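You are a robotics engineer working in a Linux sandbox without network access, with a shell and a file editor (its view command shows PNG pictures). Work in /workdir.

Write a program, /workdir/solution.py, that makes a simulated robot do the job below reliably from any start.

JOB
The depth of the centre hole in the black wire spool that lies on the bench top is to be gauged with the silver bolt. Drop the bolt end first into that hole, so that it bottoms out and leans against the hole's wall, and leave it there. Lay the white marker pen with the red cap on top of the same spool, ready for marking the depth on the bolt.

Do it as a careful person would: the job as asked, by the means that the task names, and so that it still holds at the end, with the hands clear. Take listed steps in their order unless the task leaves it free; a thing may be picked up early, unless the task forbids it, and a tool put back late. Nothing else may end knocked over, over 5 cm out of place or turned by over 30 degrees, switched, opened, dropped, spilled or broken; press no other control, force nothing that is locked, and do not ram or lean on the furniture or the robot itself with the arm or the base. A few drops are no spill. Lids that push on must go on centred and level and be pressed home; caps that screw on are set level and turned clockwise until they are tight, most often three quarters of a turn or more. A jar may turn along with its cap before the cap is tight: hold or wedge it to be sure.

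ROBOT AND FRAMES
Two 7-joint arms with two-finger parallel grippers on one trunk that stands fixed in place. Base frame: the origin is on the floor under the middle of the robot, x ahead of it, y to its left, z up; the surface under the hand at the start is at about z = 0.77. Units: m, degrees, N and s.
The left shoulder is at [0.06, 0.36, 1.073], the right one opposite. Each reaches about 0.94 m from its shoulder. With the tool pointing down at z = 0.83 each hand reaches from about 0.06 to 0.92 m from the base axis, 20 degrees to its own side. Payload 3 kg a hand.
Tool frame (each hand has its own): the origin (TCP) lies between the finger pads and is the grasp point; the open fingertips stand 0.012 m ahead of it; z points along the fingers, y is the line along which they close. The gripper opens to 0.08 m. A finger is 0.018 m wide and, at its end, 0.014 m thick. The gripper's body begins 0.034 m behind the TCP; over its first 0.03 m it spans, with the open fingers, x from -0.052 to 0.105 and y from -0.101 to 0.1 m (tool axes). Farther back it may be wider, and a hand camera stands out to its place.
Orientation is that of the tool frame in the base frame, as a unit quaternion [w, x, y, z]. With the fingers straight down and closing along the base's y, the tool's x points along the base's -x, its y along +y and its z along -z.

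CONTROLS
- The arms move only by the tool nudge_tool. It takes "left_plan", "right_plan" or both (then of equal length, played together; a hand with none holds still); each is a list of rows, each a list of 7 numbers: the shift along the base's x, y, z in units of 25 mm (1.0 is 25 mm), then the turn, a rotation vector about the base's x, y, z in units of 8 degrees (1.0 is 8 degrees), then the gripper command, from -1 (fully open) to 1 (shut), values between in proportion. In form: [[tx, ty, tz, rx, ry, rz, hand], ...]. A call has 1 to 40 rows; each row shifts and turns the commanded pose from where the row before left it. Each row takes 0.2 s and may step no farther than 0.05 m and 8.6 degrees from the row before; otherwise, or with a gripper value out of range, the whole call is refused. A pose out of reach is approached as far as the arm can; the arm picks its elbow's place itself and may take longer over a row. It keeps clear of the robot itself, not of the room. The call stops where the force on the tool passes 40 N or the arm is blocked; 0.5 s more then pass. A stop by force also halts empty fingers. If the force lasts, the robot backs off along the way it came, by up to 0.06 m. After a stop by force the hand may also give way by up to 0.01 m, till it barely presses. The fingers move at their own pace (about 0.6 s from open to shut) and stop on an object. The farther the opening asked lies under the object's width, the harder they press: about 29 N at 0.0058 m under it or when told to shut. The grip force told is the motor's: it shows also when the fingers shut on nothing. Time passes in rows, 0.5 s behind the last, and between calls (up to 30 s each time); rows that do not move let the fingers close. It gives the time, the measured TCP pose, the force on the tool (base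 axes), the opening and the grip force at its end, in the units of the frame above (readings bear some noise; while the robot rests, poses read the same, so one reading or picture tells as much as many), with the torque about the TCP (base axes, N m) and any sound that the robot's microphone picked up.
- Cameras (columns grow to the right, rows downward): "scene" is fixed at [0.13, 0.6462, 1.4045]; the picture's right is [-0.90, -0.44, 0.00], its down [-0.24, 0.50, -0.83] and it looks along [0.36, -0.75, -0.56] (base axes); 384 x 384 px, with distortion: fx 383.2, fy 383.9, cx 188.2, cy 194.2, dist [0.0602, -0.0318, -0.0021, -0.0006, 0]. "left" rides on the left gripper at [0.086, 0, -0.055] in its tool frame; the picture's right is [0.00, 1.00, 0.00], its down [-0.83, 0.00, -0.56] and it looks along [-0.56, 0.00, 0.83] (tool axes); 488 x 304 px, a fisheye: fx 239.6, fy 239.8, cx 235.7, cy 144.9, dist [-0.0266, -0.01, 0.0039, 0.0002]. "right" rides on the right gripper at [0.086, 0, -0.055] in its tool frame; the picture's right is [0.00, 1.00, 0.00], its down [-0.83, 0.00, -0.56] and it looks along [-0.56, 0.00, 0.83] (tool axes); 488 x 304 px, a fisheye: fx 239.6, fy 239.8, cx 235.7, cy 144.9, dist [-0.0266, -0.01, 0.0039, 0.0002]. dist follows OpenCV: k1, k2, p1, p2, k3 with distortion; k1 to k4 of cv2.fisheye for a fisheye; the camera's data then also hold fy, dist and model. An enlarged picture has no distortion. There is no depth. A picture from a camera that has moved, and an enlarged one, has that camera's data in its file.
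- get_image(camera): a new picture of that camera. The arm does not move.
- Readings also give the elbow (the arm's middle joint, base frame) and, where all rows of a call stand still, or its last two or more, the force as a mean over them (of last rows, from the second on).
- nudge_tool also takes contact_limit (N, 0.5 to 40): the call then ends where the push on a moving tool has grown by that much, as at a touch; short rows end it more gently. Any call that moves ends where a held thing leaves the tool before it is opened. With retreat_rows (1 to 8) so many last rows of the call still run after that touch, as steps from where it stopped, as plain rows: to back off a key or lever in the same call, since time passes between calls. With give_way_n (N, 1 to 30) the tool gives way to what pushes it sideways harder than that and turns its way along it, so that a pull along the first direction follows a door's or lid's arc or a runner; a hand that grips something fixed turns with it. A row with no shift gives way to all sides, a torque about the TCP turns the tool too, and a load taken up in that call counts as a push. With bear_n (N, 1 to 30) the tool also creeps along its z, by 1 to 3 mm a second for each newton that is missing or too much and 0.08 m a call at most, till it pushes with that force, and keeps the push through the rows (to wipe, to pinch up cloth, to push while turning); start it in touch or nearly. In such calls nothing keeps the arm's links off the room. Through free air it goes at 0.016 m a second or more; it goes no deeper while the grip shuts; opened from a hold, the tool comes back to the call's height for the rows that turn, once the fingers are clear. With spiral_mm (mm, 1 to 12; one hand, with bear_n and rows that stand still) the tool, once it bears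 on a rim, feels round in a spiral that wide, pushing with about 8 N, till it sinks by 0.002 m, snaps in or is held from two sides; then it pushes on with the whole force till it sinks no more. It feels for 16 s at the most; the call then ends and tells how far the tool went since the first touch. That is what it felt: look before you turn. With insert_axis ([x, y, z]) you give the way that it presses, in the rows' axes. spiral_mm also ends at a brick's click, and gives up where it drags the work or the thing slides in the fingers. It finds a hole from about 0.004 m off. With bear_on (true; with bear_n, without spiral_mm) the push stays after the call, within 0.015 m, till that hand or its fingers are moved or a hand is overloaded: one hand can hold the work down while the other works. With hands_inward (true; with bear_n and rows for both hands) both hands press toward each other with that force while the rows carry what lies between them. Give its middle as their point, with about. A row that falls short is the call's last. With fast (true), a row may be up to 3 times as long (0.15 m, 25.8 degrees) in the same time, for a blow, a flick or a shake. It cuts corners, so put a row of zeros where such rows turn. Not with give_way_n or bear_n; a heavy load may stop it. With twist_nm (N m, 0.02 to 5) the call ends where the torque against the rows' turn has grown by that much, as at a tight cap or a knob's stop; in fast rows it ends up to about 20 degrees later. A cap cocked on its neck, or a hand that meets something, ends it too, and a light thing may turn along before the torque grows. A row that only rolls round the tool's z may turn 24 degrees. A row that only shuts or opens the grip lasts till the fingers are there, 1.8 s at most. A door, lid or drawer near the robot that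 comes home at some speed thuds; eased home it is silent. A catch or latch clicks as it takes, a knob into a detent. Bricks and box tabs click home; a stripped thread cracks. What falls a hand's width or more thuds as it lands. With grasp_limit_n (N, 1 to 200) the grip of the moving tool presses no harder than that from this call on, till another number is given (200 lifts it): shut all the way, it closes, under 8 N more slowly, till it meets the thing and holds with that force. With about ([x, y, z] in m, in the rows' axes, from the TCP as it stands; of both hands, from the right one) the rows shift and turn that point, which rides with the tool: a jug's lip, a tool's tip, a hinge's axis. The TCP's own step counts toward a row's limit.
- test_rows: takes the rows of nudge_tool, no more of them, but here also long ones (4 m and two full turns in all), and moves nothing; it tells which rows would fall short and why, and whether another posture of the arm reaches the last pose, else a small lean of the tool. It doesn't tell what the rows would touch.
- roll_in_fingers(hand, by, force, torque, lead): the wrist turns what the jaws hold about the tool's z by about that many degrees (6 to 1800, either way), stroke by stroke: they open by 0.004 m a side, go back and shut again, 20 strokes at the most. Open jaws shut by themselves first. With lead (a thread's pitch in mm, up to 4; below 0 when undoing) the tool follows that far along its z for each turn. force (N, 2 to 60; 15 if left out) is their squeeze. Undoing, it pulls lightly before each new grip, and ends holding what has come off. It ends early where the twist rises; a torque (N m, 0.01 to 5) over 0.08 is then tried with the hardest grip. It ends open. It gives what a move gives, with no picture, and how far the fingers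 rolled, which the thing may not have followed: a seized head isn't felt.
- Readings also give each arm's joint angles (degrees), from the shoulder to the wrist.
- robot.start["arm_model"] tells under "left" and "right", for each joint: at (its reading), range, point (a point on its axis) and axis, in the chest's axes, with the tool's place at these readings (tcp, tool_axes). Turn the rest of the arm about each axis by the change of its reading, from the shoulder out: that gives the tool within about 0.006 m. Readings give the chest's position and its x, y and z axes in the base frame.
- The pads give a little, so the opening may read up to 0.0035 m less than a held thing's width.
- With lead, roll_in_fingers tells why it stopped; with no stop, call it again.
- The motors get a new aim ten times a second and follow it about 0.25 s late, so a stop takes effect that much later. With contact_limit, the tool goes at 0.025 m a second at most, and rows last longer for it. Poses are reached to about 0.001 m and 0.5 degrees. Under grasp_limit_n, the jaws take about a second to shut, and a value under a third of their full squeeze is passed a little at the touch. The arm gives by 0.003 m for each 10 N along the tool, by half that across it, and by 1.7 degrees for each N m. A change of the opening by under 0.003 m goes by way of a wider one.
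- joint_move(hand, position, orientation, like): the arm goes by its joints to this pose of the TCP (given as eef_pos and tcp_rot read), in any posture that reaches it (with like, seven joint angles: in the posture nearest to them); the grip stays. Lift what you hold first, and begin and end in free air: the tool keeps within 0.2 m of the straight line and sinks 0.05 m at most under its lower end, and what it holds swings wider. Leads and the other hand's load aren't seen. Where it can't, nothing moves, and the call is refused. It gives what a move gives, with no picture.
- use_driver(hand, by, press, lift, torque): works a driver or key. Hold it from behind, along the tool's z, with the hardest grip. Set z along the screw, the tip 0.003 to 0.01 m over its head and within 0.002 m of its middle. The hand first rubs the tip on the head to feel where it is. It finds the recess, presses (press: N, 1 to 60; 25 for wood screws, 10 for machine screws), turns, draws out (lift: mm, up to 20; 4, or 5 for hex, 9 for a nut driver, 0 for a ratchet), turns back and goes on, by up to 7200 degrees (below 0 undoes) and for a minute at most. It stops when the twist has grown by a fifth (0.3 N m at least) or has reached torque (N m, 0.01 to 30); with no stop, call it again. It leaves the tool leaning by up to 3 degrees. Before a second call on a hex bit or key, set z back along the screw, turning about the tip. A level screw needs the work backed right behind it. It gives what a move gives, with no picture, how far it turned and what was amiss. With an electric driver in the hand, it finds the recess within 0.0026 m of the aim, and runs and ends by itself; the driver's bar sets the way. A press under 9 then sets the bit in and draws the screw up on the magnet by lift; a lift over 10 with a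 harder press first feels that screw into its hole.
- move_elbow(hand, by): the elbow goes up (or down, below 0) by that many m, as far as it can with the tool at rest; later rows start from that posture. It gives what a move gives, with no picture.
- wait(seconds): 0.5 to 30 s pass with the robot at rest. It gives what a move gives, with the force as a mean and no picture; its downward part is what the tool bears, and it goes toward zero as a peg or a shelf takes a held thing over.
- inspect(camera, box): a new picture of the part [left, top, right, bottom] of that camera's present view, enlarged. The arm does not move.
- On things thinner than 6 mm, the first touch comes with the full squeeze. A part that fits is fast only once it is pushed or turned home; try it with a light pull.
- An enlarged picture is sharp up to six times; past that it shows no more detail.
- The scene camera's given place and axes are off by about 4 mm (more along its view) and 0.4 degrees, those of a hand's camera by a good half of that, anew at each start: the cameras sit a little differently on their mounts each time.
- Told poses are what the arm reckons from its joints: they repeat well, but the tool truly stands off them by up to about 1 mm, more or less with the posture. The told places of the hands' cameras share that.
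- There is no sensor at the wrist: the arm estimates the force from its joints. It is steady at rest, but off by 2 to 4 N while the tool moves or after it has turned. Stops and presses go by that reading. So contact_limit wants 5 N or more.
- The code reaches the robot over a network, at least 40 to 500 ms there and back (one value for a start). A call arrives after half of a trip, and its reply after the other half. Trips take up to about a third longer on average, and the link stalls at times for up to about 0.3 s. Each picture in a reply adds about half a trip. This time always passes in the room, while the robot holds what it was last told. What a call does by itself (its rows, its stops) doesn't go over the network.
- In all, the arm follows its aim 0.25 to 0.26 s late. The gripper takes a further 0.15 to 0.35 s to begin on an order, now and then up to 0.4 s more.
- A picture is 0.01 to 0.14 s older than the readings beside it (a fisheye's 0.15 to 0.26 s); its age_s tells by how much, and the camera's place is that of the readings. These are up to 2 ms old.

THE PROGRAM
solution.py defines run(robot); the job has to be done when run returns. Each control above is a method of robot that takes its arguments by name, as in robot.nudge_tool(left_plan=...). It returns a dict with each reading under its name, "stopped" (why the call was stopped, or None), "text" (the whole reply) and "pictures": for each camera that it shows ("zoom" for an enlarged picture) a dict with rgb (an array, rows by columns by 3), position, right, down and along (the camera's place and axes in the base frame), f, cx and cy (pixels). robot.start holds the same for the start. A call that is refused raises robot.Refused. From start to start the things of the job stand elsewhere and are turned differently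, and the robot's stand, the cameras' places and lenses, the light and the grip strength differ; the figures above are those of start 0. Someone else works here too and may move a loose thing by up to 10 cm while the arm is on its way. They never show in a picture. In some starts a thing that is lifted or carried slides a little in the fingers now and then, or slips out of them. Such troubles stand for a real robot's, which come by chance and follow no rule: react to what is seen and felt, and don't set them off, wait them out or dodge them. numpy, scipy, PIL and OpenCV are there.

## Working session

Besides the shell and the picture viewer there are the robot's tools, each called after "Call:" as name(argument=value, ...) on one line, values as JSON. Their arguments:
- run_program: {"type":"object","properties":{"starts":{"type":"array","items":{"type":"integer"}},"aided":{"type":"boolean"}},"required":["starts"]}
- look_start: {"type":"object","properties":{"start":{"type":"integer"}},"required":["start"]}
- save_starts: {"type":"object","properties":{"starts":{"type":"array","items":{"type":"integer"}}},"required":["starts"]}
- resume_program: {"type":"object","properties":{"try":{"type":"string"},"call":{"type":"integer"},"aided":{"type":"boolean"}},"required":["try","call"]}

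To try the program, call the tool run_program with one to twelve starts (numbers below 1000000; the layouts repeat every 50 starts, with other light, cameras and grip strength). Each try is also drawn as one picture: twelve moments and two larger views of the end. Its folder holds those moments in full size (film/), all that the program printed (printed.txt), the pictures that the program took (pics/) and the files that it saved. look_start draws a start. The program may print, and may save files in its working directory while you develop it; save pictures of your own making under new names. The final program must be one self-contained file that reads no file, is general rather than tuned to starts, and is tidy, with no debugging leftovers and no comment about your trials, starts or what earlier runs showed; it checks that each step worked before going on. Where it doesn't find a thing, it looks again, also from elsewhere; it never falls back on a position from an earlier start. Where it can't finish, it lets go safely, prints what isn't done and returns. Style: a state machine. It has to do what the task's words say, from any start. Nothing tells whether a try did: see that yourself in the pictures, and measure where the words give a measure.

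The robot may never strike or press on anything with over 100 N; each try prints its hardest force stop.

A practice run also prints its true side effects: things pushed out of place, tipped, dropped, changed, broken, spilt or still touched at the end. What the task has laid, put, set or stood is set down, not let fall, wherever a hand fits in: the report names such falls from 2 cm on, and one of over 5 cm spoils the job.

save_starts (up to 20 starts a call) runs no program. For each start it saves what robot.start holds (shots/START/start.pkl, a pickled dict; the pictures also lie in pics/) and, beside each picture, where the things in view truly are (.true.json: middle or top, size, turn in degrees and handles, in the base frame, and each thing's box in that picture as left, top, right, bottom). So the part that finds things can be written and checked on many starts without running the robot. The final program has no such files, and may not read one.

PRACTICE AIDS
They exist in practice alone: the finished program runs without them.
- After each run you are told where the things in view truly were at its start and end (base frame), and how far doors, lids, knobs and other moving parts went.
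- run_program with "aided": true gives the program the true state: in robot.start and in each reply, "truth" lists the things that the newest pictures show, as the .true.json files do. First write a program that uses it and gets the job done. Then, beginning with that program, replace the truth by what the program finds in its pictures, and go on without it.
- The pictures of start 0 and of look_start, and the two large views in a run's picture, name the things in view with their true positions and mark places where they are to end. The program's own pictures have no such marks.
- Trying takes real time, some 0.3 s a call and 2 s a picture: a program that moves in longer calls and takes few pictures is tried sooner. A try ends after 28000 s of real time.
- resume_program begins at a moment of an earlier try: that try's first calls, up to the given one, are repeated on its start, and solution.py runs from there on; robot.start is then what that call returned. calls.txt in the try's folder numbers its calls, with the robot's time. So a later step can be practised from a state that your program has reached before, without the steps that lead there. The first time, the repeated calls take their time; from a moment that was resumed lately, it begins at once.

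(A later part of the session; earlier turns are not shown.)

Call:
run_program(starts=[22045,22146,22247,22348,22449,22501,22602,22703,22804,22905])

```text
start 22045: the program ran to its end; ended at 210 s after 97 calls; force stops 0; side effects: none; picture: runs/040_start22045/film.png
truly, at the start (base frame, m): bolt middle [0.494, 0.179, 0.779], turned -112.0 degrees; welding wire spool middle [0.522, 0.015, 0.797], turned 180.0 degrees; marker pen middle [0.493, -0.228, 0.779], turned 129.0 degrees; abrasive sponge middle [0.715, -0.27, 0.786]; torch trigger middle [0.807, -0.183, 0.788], slid to -0.0 (shut 0.0, open 0.005); welding torch middle [0.811, -0.151, 0.788], turned -145.0 degrees; aluminium test plate middle [0.78, 0.225, 0.773], turned -92.0 degrees; pliers middle [0.722, 0.459, 0.778], turned -94.0 degrees; gas nozzle middle [0.8, 0.012, 0.788], turned -145.0 degrees
truly, at the end (base frame, m): bolt middle [0.519, 0.009, 0.799], turned 64.0 degrees; welding wire spool middle [0.522, 0.015, 0.797], turned 180.0 degrees; marker pen middle [0.562, 0.035, 0.834], turned 120.0 degrees
truly, parts that move: torch trigger slides from 0 (shut) to 5 (open) mm: -0 at the start, -0 to -0 on the way, -0 at the end
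Done: the bolt leans in the hole and the pen lies on the spool.

start 22146: the program ran to its end; ended at 447 s after 182 calls; force stops 0; side effects: none; picture: runs/040_start22146/film.png
truly, at the start (base frame, m): bolt middle [0.561, 0.313, 0.779], turned 3.0 degrees; welding wire spool middle [0.457, 0.146, 0.797], turned 101.0 degrees; marker pen middle [0.467, -0.144, 0.779], turned -123.0 degrees; abrasive sponge middle [0.665, -0.22, 0.786]; torch trigger middle [0.757, -0.133, 0.788], slid to -0.0 (shut 0.0, open 0.005); aluminium test plate middle [0.73, 0.275, 0.773], turned -92.0 degrees; welding torch middle [0.761, -0.101, 0.788], turned -145.0 degrees; pliers middle [0.672, 0.509, 0.778], turned -94.0 degrees; gas nozzle middle [0.75, 0.062, 0.788], turned -145.0 degrees; wire brush middle [0.775, 0.5, 0.79], turned -86.0 degrees
truly, at the end (base frame, m): bolt middle [0.461, 0.138, 0.798], turned 99.0 degrees; welding wire spool middle [0.457, 0.146, 0.797], turned 101.0 degrees; marker pen middle [0.42, 0.169, 0.834], turned -120.0 degrees; pliers middle [0.672, 0.509, 0.778], turned -94.0 degrees
truly, parts that move: torch trigger slides from 0 (shut) to 5 (open) mm: -0 at the start, -0 to -0 on the way, -0 at the end; arc switch turns from 0 (shut) to 60 (open) degrees: 0 at the start, 0 to 0 on the way, 0 at the end; front push clamp lever turns from 0 (shut) to 72 (open) degrees: -0 at the start, -0 to -0 on the way, -0 at the end; front push clamp link turns from 0 (shut) to 36 (open) degrees: -0 at the start, -0 to -0 on the way, -0 at the end
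The bolt has moved.
free_bolt: the held thing slipped out
free_bolt: the held thing slipped out
Done: the bolt leans in the hole and the pen lies on the spool.

start 22247: the program ran to its end; ended at 408 s after 212 calls; force stops 0; side effects: none; picture: runs/040_start22247/film.png
truly, at the start (base frame, m): bolt middle [0.439, 0.268, 0.779], turned -130.0 degrees; welding wire spool middle [0.405, 0.017, 0.797], turned 4.0 degrees; marker pen middle [0.408, -0.164, 0.779], turned -8.0 degrees; torch trigger middle [0.707, -0.183, 0.788], slid to -0.0 (shut 0.0, open 0.005); welding torch middle [0.711, -0.151, 0.788], turned -145.0 degrees; abrasive sponge middle [0.615, -0.27, 0.786]; gas nozzle middle [0.7, 0.012, 0.788], turned -145.0 degrees; front push clamp lever middle [0.927, 0.093, 0.969], turned to -0.0 degrees (shut 0.0, open 72.0); front push clamp link middle [0.939, 0.093, 0.938], turned to -0.0 degrees (shut 0.0, open 36.0); aluminium test plate middle [0.68, 0.225, 0.773], turned -92.0 degrees; pliers middle [0.622, 0.459, 0.778], turned -94.0 degrees; wire brush middle [0.725, 0.45, 0.79], turned -86.0 degrees
truly, at the end (base frame, m): bolt middle [0.403, 0.009, 0.799], turned 45.0 degrees; welding wire spool middle [0.405, 0.017, 0.797], turned 4.0 degrees; marker pen middle [0.405, 0.061, 0.834], turned 0.0 degrees; pliers middle [0.622, 0.459, 0.778], turned -94.0 degrees; abrasive sponge middle [0.615, -0.27, 0.786]; arc switch middle [0.688, 0.635, 0.832], turned to 0.0 degrees (shut 0.0, open 60.0)
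truly, parts that move: torch trigger slides from 0 (shut) to 5 (open) mm: -0 at the start, -0 to -0 on the way, -0 at the end; front push clamp lever turns from 0 (shut) to 72 (open) degrees: -0 at the start, -0 to -0 on the way, -0 at the end; front push clamp link turns from 0 (shut) to 36 (open) degrees: -0 at the start, -0 to -0 on the way, -0 at the end; arc switch turns from 0 (shut) to 60 (open) degrees: 0 at the start, 0 to 0 on the way, 0 at the end; work lamp switch turns from 0 (shut) to 60 (open) degrees: 60 at the start, 60 to 60 on the way, 60 at the end
The bolt has moved.
drop_bolt: the held thing slipped out
drop_bolt: the held thing slipped out
lay_pen: the held thing slipped out
Done: the bolt leans in the hole and the pen lies on the spool.

start 22348: the program ran to its end; ended at 214 s after 108 calls; force stops 0; side effects: none; picture: runs/040_start22348/film.png
truly, at the start (base frame, m): bolt middle [0.403, 0.172, 0.779], turned 57.0 degrees; welding wire spool middle [0.53, 0.0, 0.797], turned -90.0 degrees; marker pen middle [0.425, -0.292, 0.779], turned 178.0 degrees; aluminium test plate middle [0.73, 0.225, 0.773], turned -92.0 degrees; front push clamp lever middle [0.977, 0.093, 0.969], turned to -0.0 degrees (shut 0.0, open 72.0); gas nozzle middle [0.75, 0.012, 0.788], turned -145.0 degrees; front push clamp link middle [0.989, 0.093, 0.938], turned to -0.0 degrees (shut 0.0, open 36.0); abrasive sponge middle [0.665, -0.27, 0.786]; rusty steel flat bar middle [0.85, 0.315, 0.772], turned -90.0 degrees; wire brush middle [0.775, 0.45, 0.79], turned -86.0 degrees; pliers middle [0.672, 0.46, 0.778], turned -94.0 degrees; torch trigger middle [0.757, -0.183, 0.788], slid to -0.0 (shut 0.0, open 0.005); welding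 torch middle [0.761, -0.151, 0.788], turned -145.0 degrees
truly, at the end (base frame, m): bolt middle [0.525, -0.005, 0.799], turned 66.0 degrees; welding wire spool middle [0.53, 0.0, 0.797], turned -90.0 degrees; marker pen middle [0.532, 0.045, 0.834], turned -180.0 degrees; pliers middle [0.672, 0.46, 0.778], turned -94.0 degrees
truly, parts that move: front push clamp lever turns from 0 (shut) to 72 (open) degrees: -0 at the start, -0 to -0 on the way, -0 at the end; front push clamp link turns from 0 (shut) to 36 (open) degrees: -0 at the start, -0 to -0 on the way, -0 at the end; torch trigger slides from 0 (shut) to 5 (open) mm: -0 at the start, -0 to -0 on the way, -0 at the end
The bolt has moved.
Done: the bolt leans in the hole and the pen lies on the spool.

start 22449: the program ran to its end; ended at 219 s after 97 calls; force stops 0; side effects: none; picture: runs/040_start22449/film.png
truly, at the start (base frame, m): bolt middle [0.372, 0.386, 0.779], turned -58.0 degrees; welding wire spool middle [0.416, -0.05, 0.797], turned -94.0 degrees; marker pen middle [0.375, -0.245, 0.779], turned 173.0 degrees; abrasive sponge middle [0.615, -0.27, 0.786]; torch trigger middle [0.707, -0.183, 0.788], slid to -0.0 (shut 0.0, open 0.005); welding torch middle [0.711, -0.151, 0.788], turned -145.0 degrees; aluminium test plate middle [0.68, 0.225, 0.773], turned -92.0 degrees; wire brush middle [0.725, 0.45, 0.79], turned -86.0 degrees; pliers middle [0.622, 0.459, 0.778], turned -94.0 degrees; rusty steel flat bar middle [0.8, 0.315, 0.772], turned -90.0 degrees; gas nozzle middle [0.7, 0.012, 0.788], turned -145.0 degrees; front push clamp lever middle [0.927, 0.093, 0.969], turned to -0.0 degrees (shut 0.0, open 72.0); front push clamp link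 middle [0.939, 0.093, 0.938], turned to -0.0 degrees (shut 0.0, open 36.0)
truly, at the end (base frame, m): bolt middle [0.412, -0.053, 0.799], turned 37.0 degrees; welding wire spool middle [0.416, -0.05, 0.797], turned -94.0 degrees; marker pen middle [0.446, -0.079, 0.834], turned -135.0 degrees; pliers middle [0.622, 0.459, 0.778], turned -94.0 degrees; abrasive sponge middle [0.615, -0.27, 0.786]; arc switch middle [0.688, 0.635, 0.832], turned to 0.0 degrees (shut 0.0, open 60.0)
truly, parts that move: torch trigger slides from 0 (shut) to 5 (open) mm: -0 at the start, -0 to -0 on the way, -0 at the end; front push clamp lever turns from 0 (shut) to 72 (open) degrees: -0 at the start, -0 to -0 on the way, -0 at the end; front push clamp link turns from 0 (shut) to 36 (open) degrees: -0 at the start, -0 to -0 on the way, -0 at the end; arc switch turns from 0 (shut) to 60 (open) degrees: 0 at the start, 0 to 0 on the way, 0 at the end; work lamp switch turns from 0 (shut) to 60 (open) degrees: 60 at the start, 60 to 60 on the way, 60 at the end
Done: the bolt leans in the hole and the pen lies on the spool.

start 22501: the program ran to its end; ended at 231 s after 97 calls; force stops 0; side effects: none; picture: runs/040_start22501/film.png
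truly, at the start (base frame, m): bolt middle [0.51, 0.447, 0.779], turned 109.0 degrees; welding wire spool middle [0.48, 0.05, 0.797], turned -90.0 degrees; marker pen middle [0.409, -0.105, 0.779], turned 5.0 degrees; torch trigger middle [0.707, -0.133, 0.788], slid to -0.0 (shut 0.0, open 0.005); welding torch middle [0.711, -0.101, 0.788], turned -145.0 degrees; abrasive sponge middle [0.615, -0.22, 0.786]; gas nozzle middle [0.7, 0.062, 0.788], turned -145.0 degrees; pliers middle [0.622, 0.51, 0.778], turned -94.0 degrees; aluminium test plate middle [0.68, 0.275, 0.773], turned -92.0 degrees; wire brush middle [0.725, 0.5, 0.79], turned -86.0 degrees; front push clamp lever middle [0.927, 0.143, 0.969], turned to -0.0 degrees (shut 0.0, open 72.0); front push clamp link middle [0.939, 0.143, 0.938], turned to -0.0 degrees (shut 0.0, open 36.0); rusty steel flat bar middle [0.8, 0.365, 0.772], turned -90.0 degrees; arc switch middle [0.688, 0.685, 0.832], turned to 0.0 degrees (shut 0.0, open 60.0)
truly, at the end (base frame, m): bolt middle [0.487, 0.046, 0.799], turned 115.0 degrees; welding wire spool middle [0.48, 0.05, 0.797], turned -90.0 degrees; marker pen middle [0.469, 0.089, 0.834], turned 15.0 degrees; pliers middle [0.622, 0.51, 0.778], turned -94.0 degrees
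truly, parts that move: torch trigger slides from 0 (shut) to 5 (open) mm: -0 at the start, -0 to -0 on the way, -0 at the end; front push clamp lever turns from 0 (shut) to 72 (open) degrees: -0 at the start, -0 to -0 on the way, -0 at the end; front push clamp link turns from 0 (shut) to 36 (open) degrees: -0 at the start, -0 to -0 on the way, -0 at the end; arc switch turns from 0 (shut) to 60 (open) degrees: 0 at the start, 0 to 0 on the way, 0 at the end; work lamp switch turns from 0 (shut) to 60 (open) degrees: 60 at the start, 60 to 60 on the way, 60 at the end
Done: the bolt leans in the hole and the pen lies on the spool.

start 22602: the program ran to its end; ended at 289 s after 124 calls; force stops 0; side effects: none; picture: runs/040_start22602/film.png
truly, at the start (base frame, m): bolt middle [0.495, 0.348, 0.779], turned 92.0 degrees; welding wire spool middle [0.53, 0.05, 0.797], turned -90.0 degrees; marker pen middle [0.529, -0.137, 0.779], turned 63.0 degrees; abrasive sponge middle [0.665, -0.22, 0.786]; torch trigger middle [0.757, -0.133, 0.788], slid to -0.0 (shut 0.0, open 0.005); aluminium test plate middle [0.73, 0.275, 0.773], turned -92.0 degrees; pliers middle [0.672, 0.509, 0.778], turned -94.0 degrees; welding torch middle [0.761, -0.101, 0.788], turned -145.0 degrees; wire brush middle [0.775, 0.5, 0.79], turned -86.0 degrees
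truly, at the end (base frame, m): bolt middle [0.529, 0.041, 0.799], turned 112.0 degrees; welding wire spool middle [0.53, 0.05, 0.797], turned -90.0 degrees; marker pen middle [0.494, 0.069, 0.834], turned 60.0 degrees; pliers middle [0.672, 0.509, 0.778], turned -94.0 degrees
truly, parts that move: torch trigger slides from 0 (shut) to 5 (open) mm: -0 at the start, -0 to -0 on the way, -0 at the end; front push clamp lever turns from 0 (shut) to 72 (open) degrees: -0 at the start, -0 to -0 on the way, -0 at the end; front push clamp link turns from 0 (shut) to 36 (open) degrees: -0 at the start, -0 to -0 on the way, -0 at the end; arc switch turns from 0 (shut) to 60 (open) degrees: 0 at the start, 0 to 0 on the way, 0 at the end
drop_bolt: the held thing slipped out
Done: the bolt leans in the hole and the pen lies on the spool.

start 22703: the program ran to its end; ended at 491 s after 353 calls; force stops 0; side effects: bolt on the floor; picture: runs/040_start22703/film.png
truly, at the start (base frame, m): bolt middle [0.393, 0.323, 0.779], turned -83.0 degrees; welding wire spool middle [0.53, 0.0, 0.797], turned -90.0 degrees; marker pen middle [0.505, -0.258, 0.779], turned 4.0 degrees; abrasive sponge middle [0.665, -0.27, 0.786]; torch trigger middle [0.757, -0.183, 0.788], slid to -0.0 (shut 0.0, open 0.005); welding torch middle [0.761, -0.151, 0.788], turned -145.0 degrees; aluminium test plate middle [0.73, 0.225, 0.773], turned -92.0 degrees; gas nozzle middle [0.75, 0.012, 0.788], turned -145.0 degrees; front push clamp lever middle [0.977, 0.093, 0.969], turned to -0.0 degrees (shut 0.0, open 72.0); wire brush middle [0.775, 0.45, 0.79], turned -86.0 degrees; pliers middle [0.672, 0.459, 0.778], turned -94.0 degrees; front push clamp link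 middle [0.989, 0.093, 0.938], turned to -0.0 degrees (shut 0.0, open 36.0); rusty steel flat bar middle [0.85, 0.315, 0.772], turned -90.0 degrees
truly, at the end (base frame, m): welding wire spool middle [0.53, 0.0, 0.797], turned -90.0 degrees; marker pen middle [0.505, -0.258, 0.779], turned 4.0 degrees; pliers middle [0.672, 0.459, 0.778], turned -94.0 degrees
truly, parts that move: torch trigger slides from 0 (shut) to 5 (open) mm: -0 at the start, -0 to -0 on the way, -0 at the end; front push clamp lever turns from 0 (shut) to 72 (open) degrees: -0 at the start, -0 to -0 on the way, -0 at the end; front push clamp link turns from 0 (shut) to 36 (open) degrees: -0 at the start, -0 to -0 on the way, -0 at the end; arc switch turns from 0 (shut) to 60 (open) degrees: 0 at the start, 0 to 0 on the way, 0 at the end; work lamp switch turns from 0 (shut) to 60 (open) degrees: 60 at the start, 60 to 60 on the way, 60 at the end; front push clamp plunger slides from 0 (shut) to 35 (open) mm: 0.7 at the start, 0.7 to 0.7 on the way, 0.7 at the end; anti spatter bottle trigger turns from 0 (shut) to 20 (open) degrees: -0 at the start, -0 to -0 on the way, -0 at the end
drop_bolt: the held thing slipped out
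The bolt is nowhere to be seen.
Not done: the bolt is not seen to lean in the hole.
Not done: the pen is not seen to lie on the spool.

start 22804: the program ran to its end; ended at 245 s after 108 calls; force stops 0; side effects: none; picture: runs/040_start22804/film.png
truly, at the start (base frame, m): bolt middle [0.605, 0.355, 0.779], turned 92.0 degrees; welding wire spool middle [0.503, 0.106, 0.797], turned 88.0 degrees; marker pen middle [0.503, -0.185, 0.779], turned 41.0 degrees; abrasive sponge middle [0.715, -0.22, 0.786]; torch trigger middle [0.807, -0.133, 0.788], slid to -0.0 (shut 0.0, open 0.005); welding torch middle [0.811, -0.101, 0.788], turned -145.0 degrees; gas nozzle middle [0.8, 0.062, 0.788], turned -145.0 degrees; aluminium test plate middle [0.78, 0.275, 0.773], turned -92.0 degrees; pliers middle [0.722, 0.509, 0.778], turned -94.0 degrees
truly, at the end (base frame, m): bolt middle [0.506, 0.1, 0.799], turned 107.0 degrees; welding wire spool middle [0.503, 0.106, 0.797], turned 88.0 degrees; marker pen middle [0.472, 0.134, 0.834], turned 45.0 degrees
truly, parts that move: torch trigger slides from 0 (shut) to 5 (open) mm: -0 at the start, -0 to -0 on the way, -0 at the end; arc switch turns from 0 (shut) to 60 (open) degrees: 0 at the start, 0 to 0 on the way, 0 at the end; work lamp switch turns from 0 (shut) to 60 (open) degrees: 60 at the start, 60 to 60 on the way, 60 at the end
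The bolt has moved.
Done: the bolt leans in the hole and the pen lies on the spool.

start 22905: the program ran to its end; ended at 366 s after 163 calls; force stops 0; side effects: none; picture: runs/040_start22905/film.png
truly, at the start (base frame, m): bolt middle [0.529, 0.151, 0.779], turned 122.0 degrees; welding wire spool middle [0.52, -0.123, 0.797], turned 3.0 degrees; marker pen middle [0.474, -0.332, 0.779], turned 22.0 degrees; abrasive sponge middle [0.715, -0.32, 0.786]; torch trigger middle [0.807, -0.233, 0.788], slid to -0.0 (shut 0.0, open 0.005); welding torch middle [0.811, -0.201, 0.788], turned -145.0 degrees; aluminium test plate middle [0.78, 0.175, 0.773], turned -92.0 degrees
truly, at the end (base frame, m): bolt middle [0.516, -0.13, 0.799], turned 76.0 degrees; welding wire spool middle [0.52, -0.123, 0.797], turned 3.0 degrees; marker pen middle [0.498, -0.087, 0.834], turned 30.0 degrees
truly, parts that move: torch trigger slides from 0 (shut) to 5 (open) mm: -0 at the start, -0 to -0 on the way, -0 at the end
drop_bolt: the held thing slipped out
drop_bolt: the held thing slipped out
Done: the bolt leans in the hole and the pen lies on the spool.
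```

```bash
cd /workdir; md5sum solution.py; ls runs/040_start22703 runs/040_start22703/pics | head -80; cat runs/040_start22703/printed.txt; cut -c1-260 runs/040_start22703/calls.txt | head -60
```

```text
de83da8dcca86533e9c23c22e63bde72  solution.py
runs/040_start22703:
calls.txt
film
film.png
pics
printed.txt
solution.py

runs/040_start22703/pics:
000_left.json
000_left.png
000_right.json
000_right.png
000_scene.json
000_scene.png
005_left.json
005_left.png
008_zoom.json
008_zoom.png
011_zoom.json
011_zoom.png
013_zoom.json
013_zoom.png
016_zoom.json
016_zoom.png
021_left.json
021_left.png
024_zoom.json
024_zoom.png
030_left.json
030_left.png
040_left.json
040_left.png
044_zoom.json
044_zoom.png
047_zoom.json
047_zoom.png
049_zoom.json
049_zoom.png
052_zoom.json
052_zoom.png
057_left.json
057_left.png
061_zoom.json
061_zoom.png
064_zoom.json
064_zoom.png
068_zoom.json
068_zoom.png
072_zoom.json
072_zoom.png
073_zoom.json
073_zoom.png
074_zoom.json
074_zoom.png
075_zoom.json
075_zoom.png
076_zoom.json
076_zoom.png
077_zoom.json
077_zoom.png
078_zoom.json
078_zoom.png
079_zoom.json
079_zoom.png
080_zoom.json
080_zoom.png
084_left.json
084_left.png
087_zoom.json
087_zoom.png
091_zoom.json
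091_zoom.png
095_zoom.json
095_zoom.png
098_zoom.json
098_zoom.png
099_zoom.json
099_zoom.png
100_zoom.json
drop_bolt: the held thing slipped out
The bolt is nowhere to be seen.
Not done: the bolt is not seen to lean in the hole.
Not done: the pen is not seen to lie on the spool.
1 4.0 s nudge_tool
2 4.1 s test_rows
3 6.3 s nudge_tool
4 6.4 s get_image
5 6.8 s test_rows
6 10.0 s nudge_tool
7 10.1 s inspect
8 13.0 s nudge_tool
9 13.1 s inspect
10 18.0 s nudge_tool
11 18.1 s inspect
12 23.0 s nudge_tool
13 23.1 s inspect
14 23.3 s test_rows
15 30.3 s nudge_tool
16 30.4 s get_image
17 32.3 s test_rows
18 35.3 s nudge_tool
19 35.4 s inspect
20 36.1 s test_rows
21 40.7 s nudge_tool
22 44.0 s nudge_tool
23 44.2 s get_image
24 51.2 s nudge_tool
25 52.8 s nudge_tool
26 53.0 s test_rows
27 55.1 s nudge_tool
28 56.7 s nudge_tool
29 56.9 s test_rows
30 61.7 s nudge_tool
31 61.8 s get_image
32 62.1 s test_rows
33 64.1 s nudge_tool
34 64.2 s inspect
35 67.1 s nudge_tool
36 67.2 s inspect
37 72.1 s nudge_tool
38 72.2 s inspect
39 77.1 s nudge_tool
40 77.2 s inspect
41 77.4 s test_rows
42 84.4 s nudge_tool
43 84.5 s get_image
44 86.3 s test_rows
45 89.7 s nudge_tool
46 89.8 s inspect
47 90.5 s test_rows
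48 92.8 s nudge_tool
49 93.0 s inspect
50 93.1 s test_rows
51 97.1 s nudge_tool
52 97.2 s inspect
53 97.4 s test_rows
54 103.0 s nudge_tool
55 103.1 s inspect
56 103.6 s inspect
57 103.9 s inspect
58 104.4 s inspect
59 104.8 s inspect
60 105.2 s inspect
```

```bash
cd /workdir; cat part_motion.py
```

```text
# ---------------------------------------------------------------- grips

@dataclass(frozen=True)
class Grip:
    """One way to hold a rod. Of the grips that are possible, the one of least cost is used."""
    along: float            # where on the rod the fingers close
    width: float            # how thick it is there
    turn: float             # the tool's yaw from the rod's
    pitch: float
    roll: float = 0.0
    skew: float = 0.0       # further yaw, which the closing fingers pass on to the rod
    back: float = 0.0       # how far the fingers stand off the rod's axis, away from the camera's side
    slack: float = 0.014    # how much wider than the rod the fingers open
    cost: float = 0.0

    @property
    def opening(self):
        return self.width + self.slack

    def pose(self, rod):
        """The tool's pose on a rod, as deep as the fingers can go when the rod lies on a surface."""
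        height = frame((0, self.pitch, self.roll))[2]
        lowest = (np.vstack(finger_blocks(self.opening)) @ height).min()
        depth = (FINGER_GAP - lowest - AXIS_HEIGHT) / -height[2]
        yaw = rod.yaw + self.turn + self.skew
        pitch = self.pitch - rod.slope * np.cos(np.radians(self.turn))
        pose = Pose(rod.point(self.along) + self.back * unit(yaw), (yaw, pitch, self.roll))
        return pose.shifted(-depth * pose.axes[:, 2])

    def clears(self, rod, spool):
        hand = self.pose(rod).hand(self.opening)
        floor = np.where(apart(hand, spool) < SPOOL_RADIUS + 0.003, SPOOL_TOP_Z, BENCH_Z)
        return np.all(hand[:, 2] > floor + 0.001)


# These lean the fingers toward the threaded end, so that the hand stays above the hole.
HEAD_GRIPS = [Grip(0.003 - HEAD_OFFSET, 0.018, turn, pitch, cost=cost)
              for turn, pitch, cost in ((0, -15, 0), (180, 28, 0), (0, -8, 1), (180, 18, 1))]

# These only serve to bring an awkwardly placed bolt into the open.
SPARE_GRIPS = [Grip(0.0, width, turn, pitch, skew=skew, slack=0.014 + 0.018 * np.tan(np.radians(abs(skew))),
                    cost=5 + abs(pitch - 3) / 12 + abs(skew) / 15)
               for width, turns, skews in ((0.009, (0, 180), (0, 20, -20, 40, -40)), (BOLT_LENGTH, (90, -90), (0,)))
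               for turn, pitch, skew in itertools.product(turns, (0, 15, -15, 28, -25), skews)]

# These take it by its ends where it lies along the foot of the spool.
CORNER_GRIPS = [Grip(along, BOLT_LENGTH, turn, 21, back=back, cost=9 + abs(along) / 0.003 + back / 0.002)
                for along, turn, back in itertools.product((0, 0.003, -0.003), (90, -90), (0, 0.002, 0.004))]

# These take it by the shank, from any side, where it has come to stand on end.
UPRIGHT_GRIPS = [Grip(-0.007, 0.009, 0, -30, skew=skew, back=back, slack=0.024, cost=back / 0.001)
                 for skew, back in itertools.product(range(0, 360, 20), (0, 0.004))]

PEN_GRIPS = [Grip(along, 0.017, turn, pitch, roll, cost=abs(along) / 0.015 + abs(pitch) / 10 + abs(roll) / 5)
             for along, turn, pitch, roll in itertools.product(
                 (0, -0.02, -0.045, 0.045), (0, 180), (0, 10, -10, 25), (0, 5, -5, 10, -10))]


@dataclass
class Thing:
    """What tells the bolt and the pen apart while they are looked for and picked up."""
    name: str
    length: float
    side: int               # of the bench, where the search begins
    grips: list
    lies_at: Callable
    rod: Rod = None         # as it was found last
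    stayed: bool = False    # whether it was found twice in one place
    last_place: np.ndarray = None


def drop_pose(grip, hole, yaw):
    """The pose, at that yaw, that holds the bolt slanting into the hole as deep as the hand allows."""
    bolt = Rod(np.zeros(3), yaw - grip.turn, DROP_LEAN - 90)
    bolt.middle = hole - DROP_OFFSET * unit(bolt.yaw) - bolt.point(-HEAD_OFFSET)
    pose = grip.pose(bolt)
    return pose.raised(hole[2] + 0.003 - pose.hand(grip.opening)[:, 2].min())


# ---------------------------------------------------------------- arms

class Hindered(Exception):
    """A move was stopped or is out of reach, or the held thing was lost."""


class Arm:
    def __init__(self, robot, name):
        self.robot, self.name, self.side = robot, name, SIDE[name]
        self.mirror = np.array([1, self.side, 1])
        self.lens = robot.start["pictures"][name]
        self.mount_error = np.zeros(3)
        self.opening = FULL_OPENING
        self.loaded = False
        self.note(robot.start)

    def note(self, reply):
        w, x, y, z = reply[f"{self.name}_tcp_rot"]
        turn = Rotation.from_quat([x, y, z, w]) * Rotation.from_matrix(FINGERS_DOWN)
        yaw, roll, pitch = turn.as_euler("ZXY", degrees=True)
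        self.pose = Pose(reply[f"{self.name}_eef_pos"], (yaw, pitch, roll))
        self.width = reply[f"{self.name}_gripper_width"]

    def heading(self, place):
        return bearing(place - SHOULDER * self.mirror)

    def easy_yaw(self, place):
        """The yaw that leaves the wrist in the middle of its range."""
        return self.heading(place) - 45 * self.side

    def unwound(self, pose):
        """A pose's angles with the yaw counted so that the wrist never turns through its stop."""
        easy = self.easy_yaw(pose.place)
        return np.array([easy + wrap(pose.angles[0] - easy), *pose.angles[1:]])

    def strain(self, pose):
        """A cost that rises steeply as the arm is stretched or folded, or the wrist wound up."""
        reach, axis = pose.place - SHOULDER * self.mirror, pose.axes[:, 2]
        span = np.hypot(reach @ axis - WRIST_BEHIND, np.linalg.norm(np.cross(reach, axis)) - WRIST_ASIDE)
        turn = abs(wrap(pose.angles[0] - self.easy_yaw(pose.place))) / 135
        return ((span - 0.46) / 0.2) ** 8 + turn ** 8 + turn / 2

    def rows(self, way, step, turn_step):
        rows = []
        for start, end in zip([self.pose, *way], way):
            shift, first, last = end.place - start.place, self.unwound(start), self.unwound(end)
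            count = 1 + int(max(np.linalg.norm(shift) / step, np.linalg.norm(last - first) / turn_step))
            frames = [frame(angles) for angles in np.linspace(first, last, count + 1)]
            for before, after in zip(frames, frames[1:]):
                turn = Rotation.from_matrix(after @ before.T).as_rotvec(degrees=True)
                rows.append(np.r_[shift / count / 0.025, turn / 8, 1 - 2 * self.opening / FULL_OPENING].tolist())
        return rows

    def play(self, way, step, **limits):
        """Go through some poses and come to rest. Returns why the arm was stopped, or None."""
        rows = self.rows([*way, way[-1], way[-1]], step, 7.5)
        for first in range(0, len(rows), 40):
            reply = self.robot.nudge_tool(**{f"{self.name}_plan": rows[first:first + 40]}, **limits)
            self.note(reply)
            if self.loaded and self.width < 0.004:
                self.loaded = False
                raise Hindered("the held thing slipped out")
            if reply["stopped"]:
                return reply["stopped"]
        return None

    def move(self, *way, wary=False):
        near_machines = margin(way[-1].place) < 0.09
        stopped = self.play(way, 0.03, **({"contact_limit": 20} if wary or near_machines else {}))
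        if stopped or np.linalg.norm(self.pose.place - way[-1].place) > 0.006:
            raise Hindered(stopped or "the arm fell short")

    def feel(self, pose):
        """Creep toward a pose till something is touched. Returns whether it was."""
        return self.play([pose], 0.001, contact_limit=7) is not None

    def route(self, pose):
        """The way to a pose that passes above the things on the bench."""
        return [self.pose.above(TRAVEL_Z), pose.above(TRAVEL_Z), pose]

    def travel(self, pose):
        self.move(*self.route(pose))

    def approach(self, pose):
        """Come to hover over a pose, warily from the height at which things may be met."""
        hover = pose.raised(HOVER)
        self.travel(hover.above(TRAVEL_Z))
        self.move(hover, wary=True)

    def choose(self, options):
        """Of some (cost, pose, ...) options, the cheapest one in reach, without its cost."""
        for _, pose, *rest in sorted(options, key=lambda option: option[0] + self.strain(option[1]))[:20]:
            rows = self.rows(self.route(pose), 0.08, 20)
            if "every row is in reach" in self.robot.test_rows(**{f"{self.name}_plan": rows})["text"]:
                return (pose, *rest) if rest else pose
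        raise Hindered("no fitting pose is in reach")

    def withdraw(self):
        """Rise clear of things. Empty fingers then open wide, out of the camera's view."""
        if self.pose.place[2] < TRAVEL_Z:
            self.move(self.pose.above(TRAVEL_Z))
        if not self.loaded:
            self.opening = FULL_OPENING

    def park(self):
        self.withdraw()
        self.travel(Pose(PARKING_PLACE * self.mirror, (0, 0, 0)))

    def grasp(self, width):
        """Shut the fingers. Returns whether they hold something of that width."""
        self.opening = 0.0
        self.play([self.pose], 0.03)
        self.loaded = abs(self.width - width) < 0.004
        return self.loaded

    def release(self, opening):
        self.opening, self.loaded = opening, False
        self.play([self.pose], 0.03)

    def look_down(self, point, distance, yaw=0, slant=0):
        """Bring the camera above a point, as near to that yaw as is easy."""
        self.withdraw()
        self.travel(self.choose([(abs(turn) / 60, view_pose(point, distance, yaw + turn, slant))
                                 for turn in range(-180, 180, 30)]))

    def picture(self):
        return Picture(self.robot.get_image(camera=self.name)["pictures"][self.name], self.mount_error, self.width)

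    def zoom(self, point, radius):
        """An enlarged picture of what is within that radius of a point."""
        right, down, along = CAMERA_AXES @ self.pose.axes.T
        eye = self.pose.place + self.pose.axes @ CAMERA_PLACE
        view = Picture(dict(self.lens, position=eye, right=right, down=down, along=along), self.mount_error)
        size = np.array(self.lens["rgb"].shape[1::-1])
        half = min(size.min() / 2, self.lens["f"] * radius / np.linalg.norm(point - eye))
        middle = np.clip(view.project(point), half, size - half)
        reply = self.robot.inspect(camera=self.name, box=[int(v) for v in (*(middle - half), *(middle + half))])
        return Picture(reply["pictures"]["zoom"], self.mount_error, self.width)


# ---------------------------------------------------------------- the job

class State(Enum):
    """Each state but the last two is carried out by the method of Job that has its name."""
    FIND_SPOOL = auto()
    UNCOVER_HOLE = auto()
    CHECK_HOLE = auto()
    FIND_BOLT = auto()
    PICK_BOLT = auto()
    FREE_BOLT = auto()
    DROP_BOLT = auto()
    TIP_BOLT = auto()
    PULL_BOLT = auto()
    FIND_PEN = auto()
    PICK_PEN = auto()
    LAY_PEN = auto()
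    SHOVE = auto()
    RECOVER = auto()
    DONE = auto()
    GIVE_UP = auto()


class Job:
    """After every action the spool is looked at again, and what shows there decides the next step."""

    def __init__(self, robot):
        self.robot = robot
        self.arms = {name: Arm(robot, name) for name in SIDE}
        self.arm = self.arms["right"]   # the arm that is not parked
        self.bolt = Thing("bolt", BOLT_LENGTH, 1, HEAD_GRIPS + SPARE_GRIPS + CORNER_GRIPS, bolt_lies_at)
        self.pen = Thing("pen", PEN_LENGTH, -1, PEN_GRIPS, pen_lies_at)
        self.thing = self.bolt          # the one being worked on
        self.grip = None
        self.misses = Counter()         # by grip
        self.resting_pose = None        # where the held thing can be put down at any time
        self.spool = None               # the middle of its top
        self.spool_view = None          # from straight above
        self.bolt_top = None            # while the bolt is in the hole
        self.bolt_leans = False
        self.tips = 0                   # how often it has been pushed over in the hole

    def run(self):
        state, visits = State.FIND_SPOOL, Counter()
        while state not in (State.DONE, State.GIVE_UP) and visits[state] < MOST_VISITS:
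            visits[state] += 1
            state = self.attempt(getattr(self, state.name.lower()))
        if state is State.DONE:
            print("Done: the bolt leans in the hole and the pen lies on the spool.")
        else:
            self.attempt(self.recover)
            if not self.bolt_leans:
                print("Not done: the bolt is not seen to lean in the hole.")
            print("Not done: the pen is not seen to lie on the spool.")
        self.attempt(self.arm.park)

    def attempt(self, step):
        try:
            return step()
        except (Hindered, self.robot.Refused) as why:
            print(f"{step.__name__}: {why}")
            return State.RECOVER

    # Looking.

    def use_arm_for(self, point):
        """Work with the arm on a point's side, with the other out of its way. Both reach the spool."""
        wanted = self.arms["left" if point[1] > 0 else "right"]
        at_spool = self.spool is not None and apart(point, self.spool) < SPOOL_RADIUS
        if wanted is not self.arm and not at_spool and not self.arm.loaded:
            self.arm.park()
            self.arm = wanted

    def look_down(self, point, distance, yaw=0):
        self.use_arm_for(point)
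        self.arm.look_down(point, distance, yaw)

    def search(self, last_place, side):
        """Wide pictures: from above the last known place, then from all over the bench."""
        if last_place is not None:
            self.look_down(at_height(last_place, BENCH_Z), 0.34)
            yield self.arm.picture()
        for way, (x, y) in itertools.product((side, -side), SEARCH_SPOTS):
            self.look_down(np.array([x, y * way, BENCH_Z]), 0.41)
            yield self.arm.picture()

    def circle_hole(self):
        """Slanted pictures of the hole from three sides. They fix its place and the camera's on its mount."""
        arm, pictures, terms, middles = self.arm, [], [], []
        for turn in (120, 0, -120):
            arm.travel(view_pose(self.spool, 0.16, arm.easy_yaw(self.spool) + turn * arm.side, slant=34))
            picture = arm.zoom(self.spool, 0.04)
            hole = fit_hole(picture, self.spool)
            if hole is None:
                raise Hindered("the spool's hole is not where it was")
            middle, radius = hole
            pictures.append(picture)
            terms.append(np.c_[np.eye(3)[:, :2], -picture.tool_axes])
            middles.append(picture.eye + (middle - picture.eye) * HOLE_RADIUS / radius - SPOOL_TOP_Z * UP)
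        fit = np.linalg.lstsq(np.vstack(terms), np.concatenate(middles), rcond=None)[0]
        self.spool = at_height(fit, SPOOL_TOP_Z)
        arm.mount_error = arm.mount_error + fit[2:]
        return [Picture(picture.data, arm.mount_error, arm.width) for picture in pictures]

    def find(self, thing, guesses, measure):
        """Search for a thing and measure each likely one from close by. Returns whether it was found."""
        self.thing = thing
        for count, picture in enumerate(self.search(thing.last_place, thing.side)):
            for guess in guesses(picture):
                self.use_arm_for(guess.middle)
                if not self.arm.mount_error.any():
                    self.circle_hole()
                rod = measure(guess, -45 * (count % 3) * self.arm.side)
                if rod is not None:
                    thing.stayed = thing.rod is not None and apart(rod.middle, thing.rod.middle) < 0.002
                    thing.rod, thing.last_place = rod, rod.middle
                    return True
        print(f"The {thing.name} is nowhere to be seen.")
        return False

    def bolt_guesses(self, picture):
        """Bright bars and spots first. On a bright ground only the thread tells, in enlarged pictures."""
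        yield from rod_guesses(picture, bolt_likeness, self.spool)
        for top in rod_guesses(picture, top_likeness, self.spool, BOLT_LENGTH)[:1]:
            yield Rod(top.middle - BOLT_LENGTH / 2 * UP, 0, slope=-90)
        below = at_height(picture.eye, BENCH_Z)
        self.look_down(below, 0.3)
        for tile in np.vstack([self.spool + square(0.045, 0.1), below + square(0.09, 0.1)]) + AXIS_HEIGHT * UP:
            if apart(tile, below) < 0.15:
                yield from thread_guesses(self.arm.zoom(tile, 0.06), tile)

    def pen_guesses(self, picture):
        return rod_guesses(picture, pen_likeness, self.spool)

    def covers_hole(self, pen):
        aside = abs((pen.middle - self.spool) @ unit(pen.yaw + 90))
        return pen.middle[2] > SPOOL_TOP_Z and aside < HOLE_RADIUS + 0.006

    def hole_is_covered(self):
        return self.pen.rod is not None and any(map(self.covers_hole, self.pen_guesses(self.spool_view)))

    def brightness(self, place):
        """Of the spool's top around a place, as a cost: the bolt shows best on a dark ground."""
        return 20 * Plan(self.spool_view, place, 0.04, 0.002).light().mean()

    def measure_bolt(self, guess, yaw):
        if guess.upright:
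            return self.measure_upright(guess)
        self.look_down(guess.middle, 0.2, yaw)
        return fit_bolt(self.arm.zoom(guess.middle, 0.05), guess)

    def measure_upright(self, guess):
        pictures = []
        for turn in (45, -45):      # both face the spool, so that it can't hide the bolt
            self.arm.look_down(guess.middle, 0.18, bearing(self.spool - guess.middle) + turn, slant=34)
            pictures.append(self.arm.zoom(guess.middle, 0.04))
        return fit_upright(pictures, guess)

    def measure_pen(self, guess, yaw):
        self.look_down(guess.middle, 0.22, yaw)
        arm = self.arm
        first = arm.zoom(guess.middle, 0.11)
        arm.move(arm.choose([(0, arm.pose.shifted(way * arm.pose.axes[:, 1])) for way in (0.07, -0.07)]))
        return fit_pen([first, arm.zoom(guess.middle, 0.11)], guess)

    # Handling.

    def pick(self, grips):
        """Grasp the thing being worked on. Returns None once it is held, or else the state to go to."""
        arm, thing = self.arm, self.thing
        grips = [grip for grip in grips if grip.clears(thing.rod, self.spool)]
        if not grips:
            return State.SHOVE
        pose, self.grip = arm.choose([(grip.cost + 3 * self.misses[grip], grip.pose(thing.rod), grip)
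                                      for grip in grips])
        arm.opening, self.resting_pose = self.grip.opening, pose
        arm.approach(pose)
        if not (thing.stayed or thing.rod.upright or thing.lies_at(arm.picture(), thing.rod)):
            print(f"The {thing.name} has moved.")
            return State.FIND_BOLT if thing is self.bolt else State.FIND_PEN
        if arm.feel(pose):
            arm.move(arm.pose.raised(0.001))
        if arm.pose.place[2] < pose.place[2] + 0.007 and arm.grasp(self.grip.width):
            return None
        self.misses[self.grip] += 1
        raise Hindered("the grasp missed")

    def hover_over_spool(self, pose):
        """Carry the held thing to a pose. Returns whether the spool still stands where it was."""
        self.arm.travel(pose)
        hole = fit_hole(self.arm.picture(), self.spool)
        if hole is not None and apart(hole[0], self.spool) < 0.008:
            return True
        for picture in self.search(None, self.arm.side):
            for guess in spool_guesses(picture):
                hole = fit_hole(self.arm.zoom(guess, 0.06), guess)
                if hole is None:
                    continue
                if apart(hole[0], self.spool) > 0.005:
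                    self.spool = hole[0]
                    return False
                self.arm.travel(pose)
                return True
        raise Hindered("the spool is nowhere to be seen")

    def set_down(self, pose):
        """Lower the held thing till it bears on what is under it, and let go."""
        arm = self.arm
        arm.approach(pose)
        if arm.feel(pose) and arm.pose.place[2] > pose.place[2] + 0.008:
            arm.feel(pose)      # a drooping end has touched first
        arm.release(arm.width + 0.01)
        self.thing.last_place = pose.place

    def lay_on_spool(self, ring, cost):
        """Lay the held thing beside the hole, on the side of least cost. Returns whether it is there."""
        arm, options = self.arm, []
        for side, turn in itertools.product(range(0, 360, 15), (90, -90)):
            rod = Rod(self.spool + ring * unit(side) + AXIS_HEIGHT * UP, side + turn)
            pose = replace(self.grip, skew=0).pose(rod)
            way = abs(arm.unwound(pose) - arm.unwound(arm.pose))[0] / 90 + apart(pose.place, arm.pose.place) / 0.2
            options.append((cost(rod.middle) + way, pose))
        pose = arm.choose(options)
        if not self.hover_over_spool(pose.above(TRAVEL_Z)):
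            return False
        self.set_down(pose)
        return True

    def skim(self, point, yaw, opening):
        """Bring the fingertips to a hair above the level of the spool's top."""
        arm, place = self.arm, at_height(point, SPOOL_TOP_Z + FINGER_TIP)
        pose = arm.choose([(0, Pose(place, (yaw + turn, 0, 0))) for turn in (0, 180)])
        arm.opening = opening
        arm.approach(pose)
        arm.feel(pose.raised(-0.006))
        arm.move(arm.pose.raised(0.0008))

    # The states. Each returns the next one.

    def find_spool(self):
        last_seen = [] if self.spool is None else [self.spool]
        for picture in self.search(self.spool, self.bolt.side):
            for guess in spool_guesses(picture) + last_seen:
                self.arm.look_down(guess, 0.22)
                self.spool_view = self.arm.zoom(guess, SPOOL_RADIUS)
                hole = fit_hole(self.spool_view, guess)
                if hole is not None:
                    self.spool = hole[0]
                    return State.UNCOVER_HOLE if self.hole_is_covered() else State.CHECK_HOLE
        print("The spool is nowhere to be seen.")
        return State.GIVE_UP

    def uncover_hole(self):
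        """The pen hides the bolt: see to the pen first, and look at the bolt afterwards."""
        self.bolt_leans = False
        return State.FIND_PEN

    def check_hole(self):
        offset, shine = shine_in_hole(self.spool_view, self.spool)
        pictures, leaned_before = self.circle_hole(), self.bolt_leans
        bolt = bolt_at_hole(pictures, self.spool) if shine else None
        lean = 0 if bolt is None else 90 + bolt.slope
        if lean > STEEP_LEAN:
            self.bolt_top, self.bolt_leans = bolt.point(-HEAD_OFFSET), lean < MOST_LEAN
        else:
            at_wall = np.linalg.norm(offset) > HOLE_RADIUS / 2
            self.bolt_top, self.bolt_leans = self.spool + offset, at_wall and lean > LEAST_LEAN
        if self.bolt_leans:
            return State.FIND_PEN
        if leaned_before:
            return State.FIND_SPOOL     # look once more before touching it
        if lean > STEEP_LEAN or shine < 0.7 * THREAD_WIDTH:
            return State.FIND_BOLT
        return State.TIP_BOLT if self.tips < 2 else State.PULL_BOLT

    def find_bolt(self):
        return State.PICK_BOLT if self.find(self.bolt, self.bolt_guesses, self.measure_bolt) else State.GIVE_UP

    def pick_bolt(self):
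        grips = UPRIGHT_GRIPS if self.bolt.rod.upright else self.bolt.grips
        return self.pick(grips) or (State.DROP_BOLT if self.grip in HEAD_GRIPS else State.FREE_BOLT)

    def free_bolt(self):
        """Lay the bolt on the spool's top, where nothing keeps the hand from its head."""
        return State.FIND_BOLT if self.lay_on_spool(BOLT_RING, self.brightness) else State.FREE_BOLT

    def drop_bolt(self):
        arm = self.arm
        turns = (100, 80, 60, -100) if self.grip.turn == 0 else (-50, -80, 0, 50)
        pose = arm.choose([(3 * rank, drop_pose(self.grip, self.spool, arm.heading(self.spool) + turn * arm.side))
                           for rank, turn in enumerate(turns)])
        entry = pose.raised(THREAD_LENGTH)
        if not self.hover_over_spool(entry.shifted(0.015 * UP - 0.05 * unit(bearing(pose.axes[:, 2])))):
            return State.DROP_BOLT
        arm.move(entry.raised(0.015), entry)
        if arm.feel(pose) and arm.pose.place[2] > pose.place[2] + 0.012:
            raise Hindered("the bolt does not go into the hole")
        arm.release(self.grip.opening + 0.004)
        return State.FIND_SPOOL

    def tip_bolt(self):
        """Push an upright bolt over against the hole's far wall with the shut fingers."""
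        outward = bearing(self.bolt_top - self.spool)
        self.skim(self.bolt_top + 0.032 * unit(outward), outward, 0.0)
        self.arm.feel(self.arm.pose.shifted(-0.029 * unit(outward)))
        self.tips += 1
        return State.FIND_SPOOL

    def pull_bolt(self):
        """A bolt that keeps righting itself stands on its head: draw it out and stand it beside the hole."""
        arm, offset = self.arm, self.bolt_top - self.spool
        self.thing, self.tips = self.bolt, 0
        self.skim(self.bolt_top, bearing(offset) + 90, THREAD_WIDTH + 0.01)
        arm.release(THREAD_WIDTH + 0.001)
        arm.feel(arm.pose.shifted(-offset))     # the fingers fit in only at the hole's middle
        arm.feel(Pose(self.spool, arm.pose.angles))
        place = min((self.spool + BOLT_RING * unit(side) for side in range(0, 360, 30)), key=self.brightness)
        lifted = arm.pose.raised(SPOOL_TOP_Z - BENCH_Z)
        self.resting_pose = lifted.shifted(place - self.spool).raised(-0.002)
        if not arm.grasp(THREAD_WIDTH):
            raise Hindered("the grasp missed")
        arm.move(lifted.raised(HOVER), wary=True)
        self.set_down(self.resting_pose)
        return State.FIND_BOLT

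    def find_pen(self):
        if not self.find(self.pen, self.pen_guesses, self.measure_pen):
            return State.GIVE_UP
        pen = self.pen.rod
        on_top = pen.middle[2] > SPOOL_TOP_Z and abs(pen.slope) < 3 and apart(pen.middle, self.spool) < 0.065
        if not on_top or self.covers_hole(pen):
            return State.PICK_PEN
        return State.DONE if self.bolt_leans else State.CHECK_HOLE

    def pick_pen(self):
        return self.pick(self.pen.grips) or State.LAY_PEN

    def lay_pen(self):
        def nearness_to_bolt(place):
            return 100 * (self.bolt_top is not None and apart(place, self.bolt_top) < PEN_RING + 0.002)

        return State.FIND_SPOOL if self.lay_on_spool(PEN_RING, nearness_to_bolt) else State.LAY_PEN

    def shove(self):
        """Push a thing that lies too near the spool along its length, to where it is best gripped."""
        arm, thing, rod, options = self.arm, self.thing, self.thing.rod, []
        for end, push in itertools.product((1, -1), np.arange(0.012, 0.11, 0.008)):
            pushed = Rod(rod.point(-end * push), rod.yaw)
            outcome = min((grip.cost for grip in thing.grips if grip.clears(pushed, self.spool)), default=30)
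            outcome += (rod.middle - pushed.middle)[0] / 0.03       # rather away from the bench's front edge
            touch = thing.length / 2 + 0.0215                       # a finger's outside meets the end here
            for turn, pitch, back in itertools.product((90, -90), (0, 21), (0, 0.004, 0.008)):
                stroke = [Grip(end * along, 0, turn, pitch, back=back)
                          for along in np.linspace(touch + 0.007, touch - push, 5)]
                if all(grip.clears(rod, self.spool) for grip in stroke):
                    cost = outcome + push / 0.01 + pitch / 30 + back / 0.003 + 3 * self.misses[stroke[0]]
                    options.append((cost, stroke[0].pose(rod), stroke[-1].pose(rod), stroke[0]))
        first, last, self.grip = arm.choose(options)
        self.misses[self.grip] += 1         # if a further push is needed, another way is tried
        arm.opening = self.grip.opening
        arm.approach(first)
        if not arm.feel(first):
            arm.feel(last)
        return State.FIND_SPOOL

    def recover(self):
        """Put back what is still held, empty the hand and begin with a fresh look."""
        if self.arm.loaded:
            self.set_down(self.resting_pose)
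        elif self.arm.opening == 0:
            self.arm.release(min(self.arm.width + 0.014, FULL_OPENING))
        return State.FIND_SPOOL


def run(robot):
    Job(robot).run()
```

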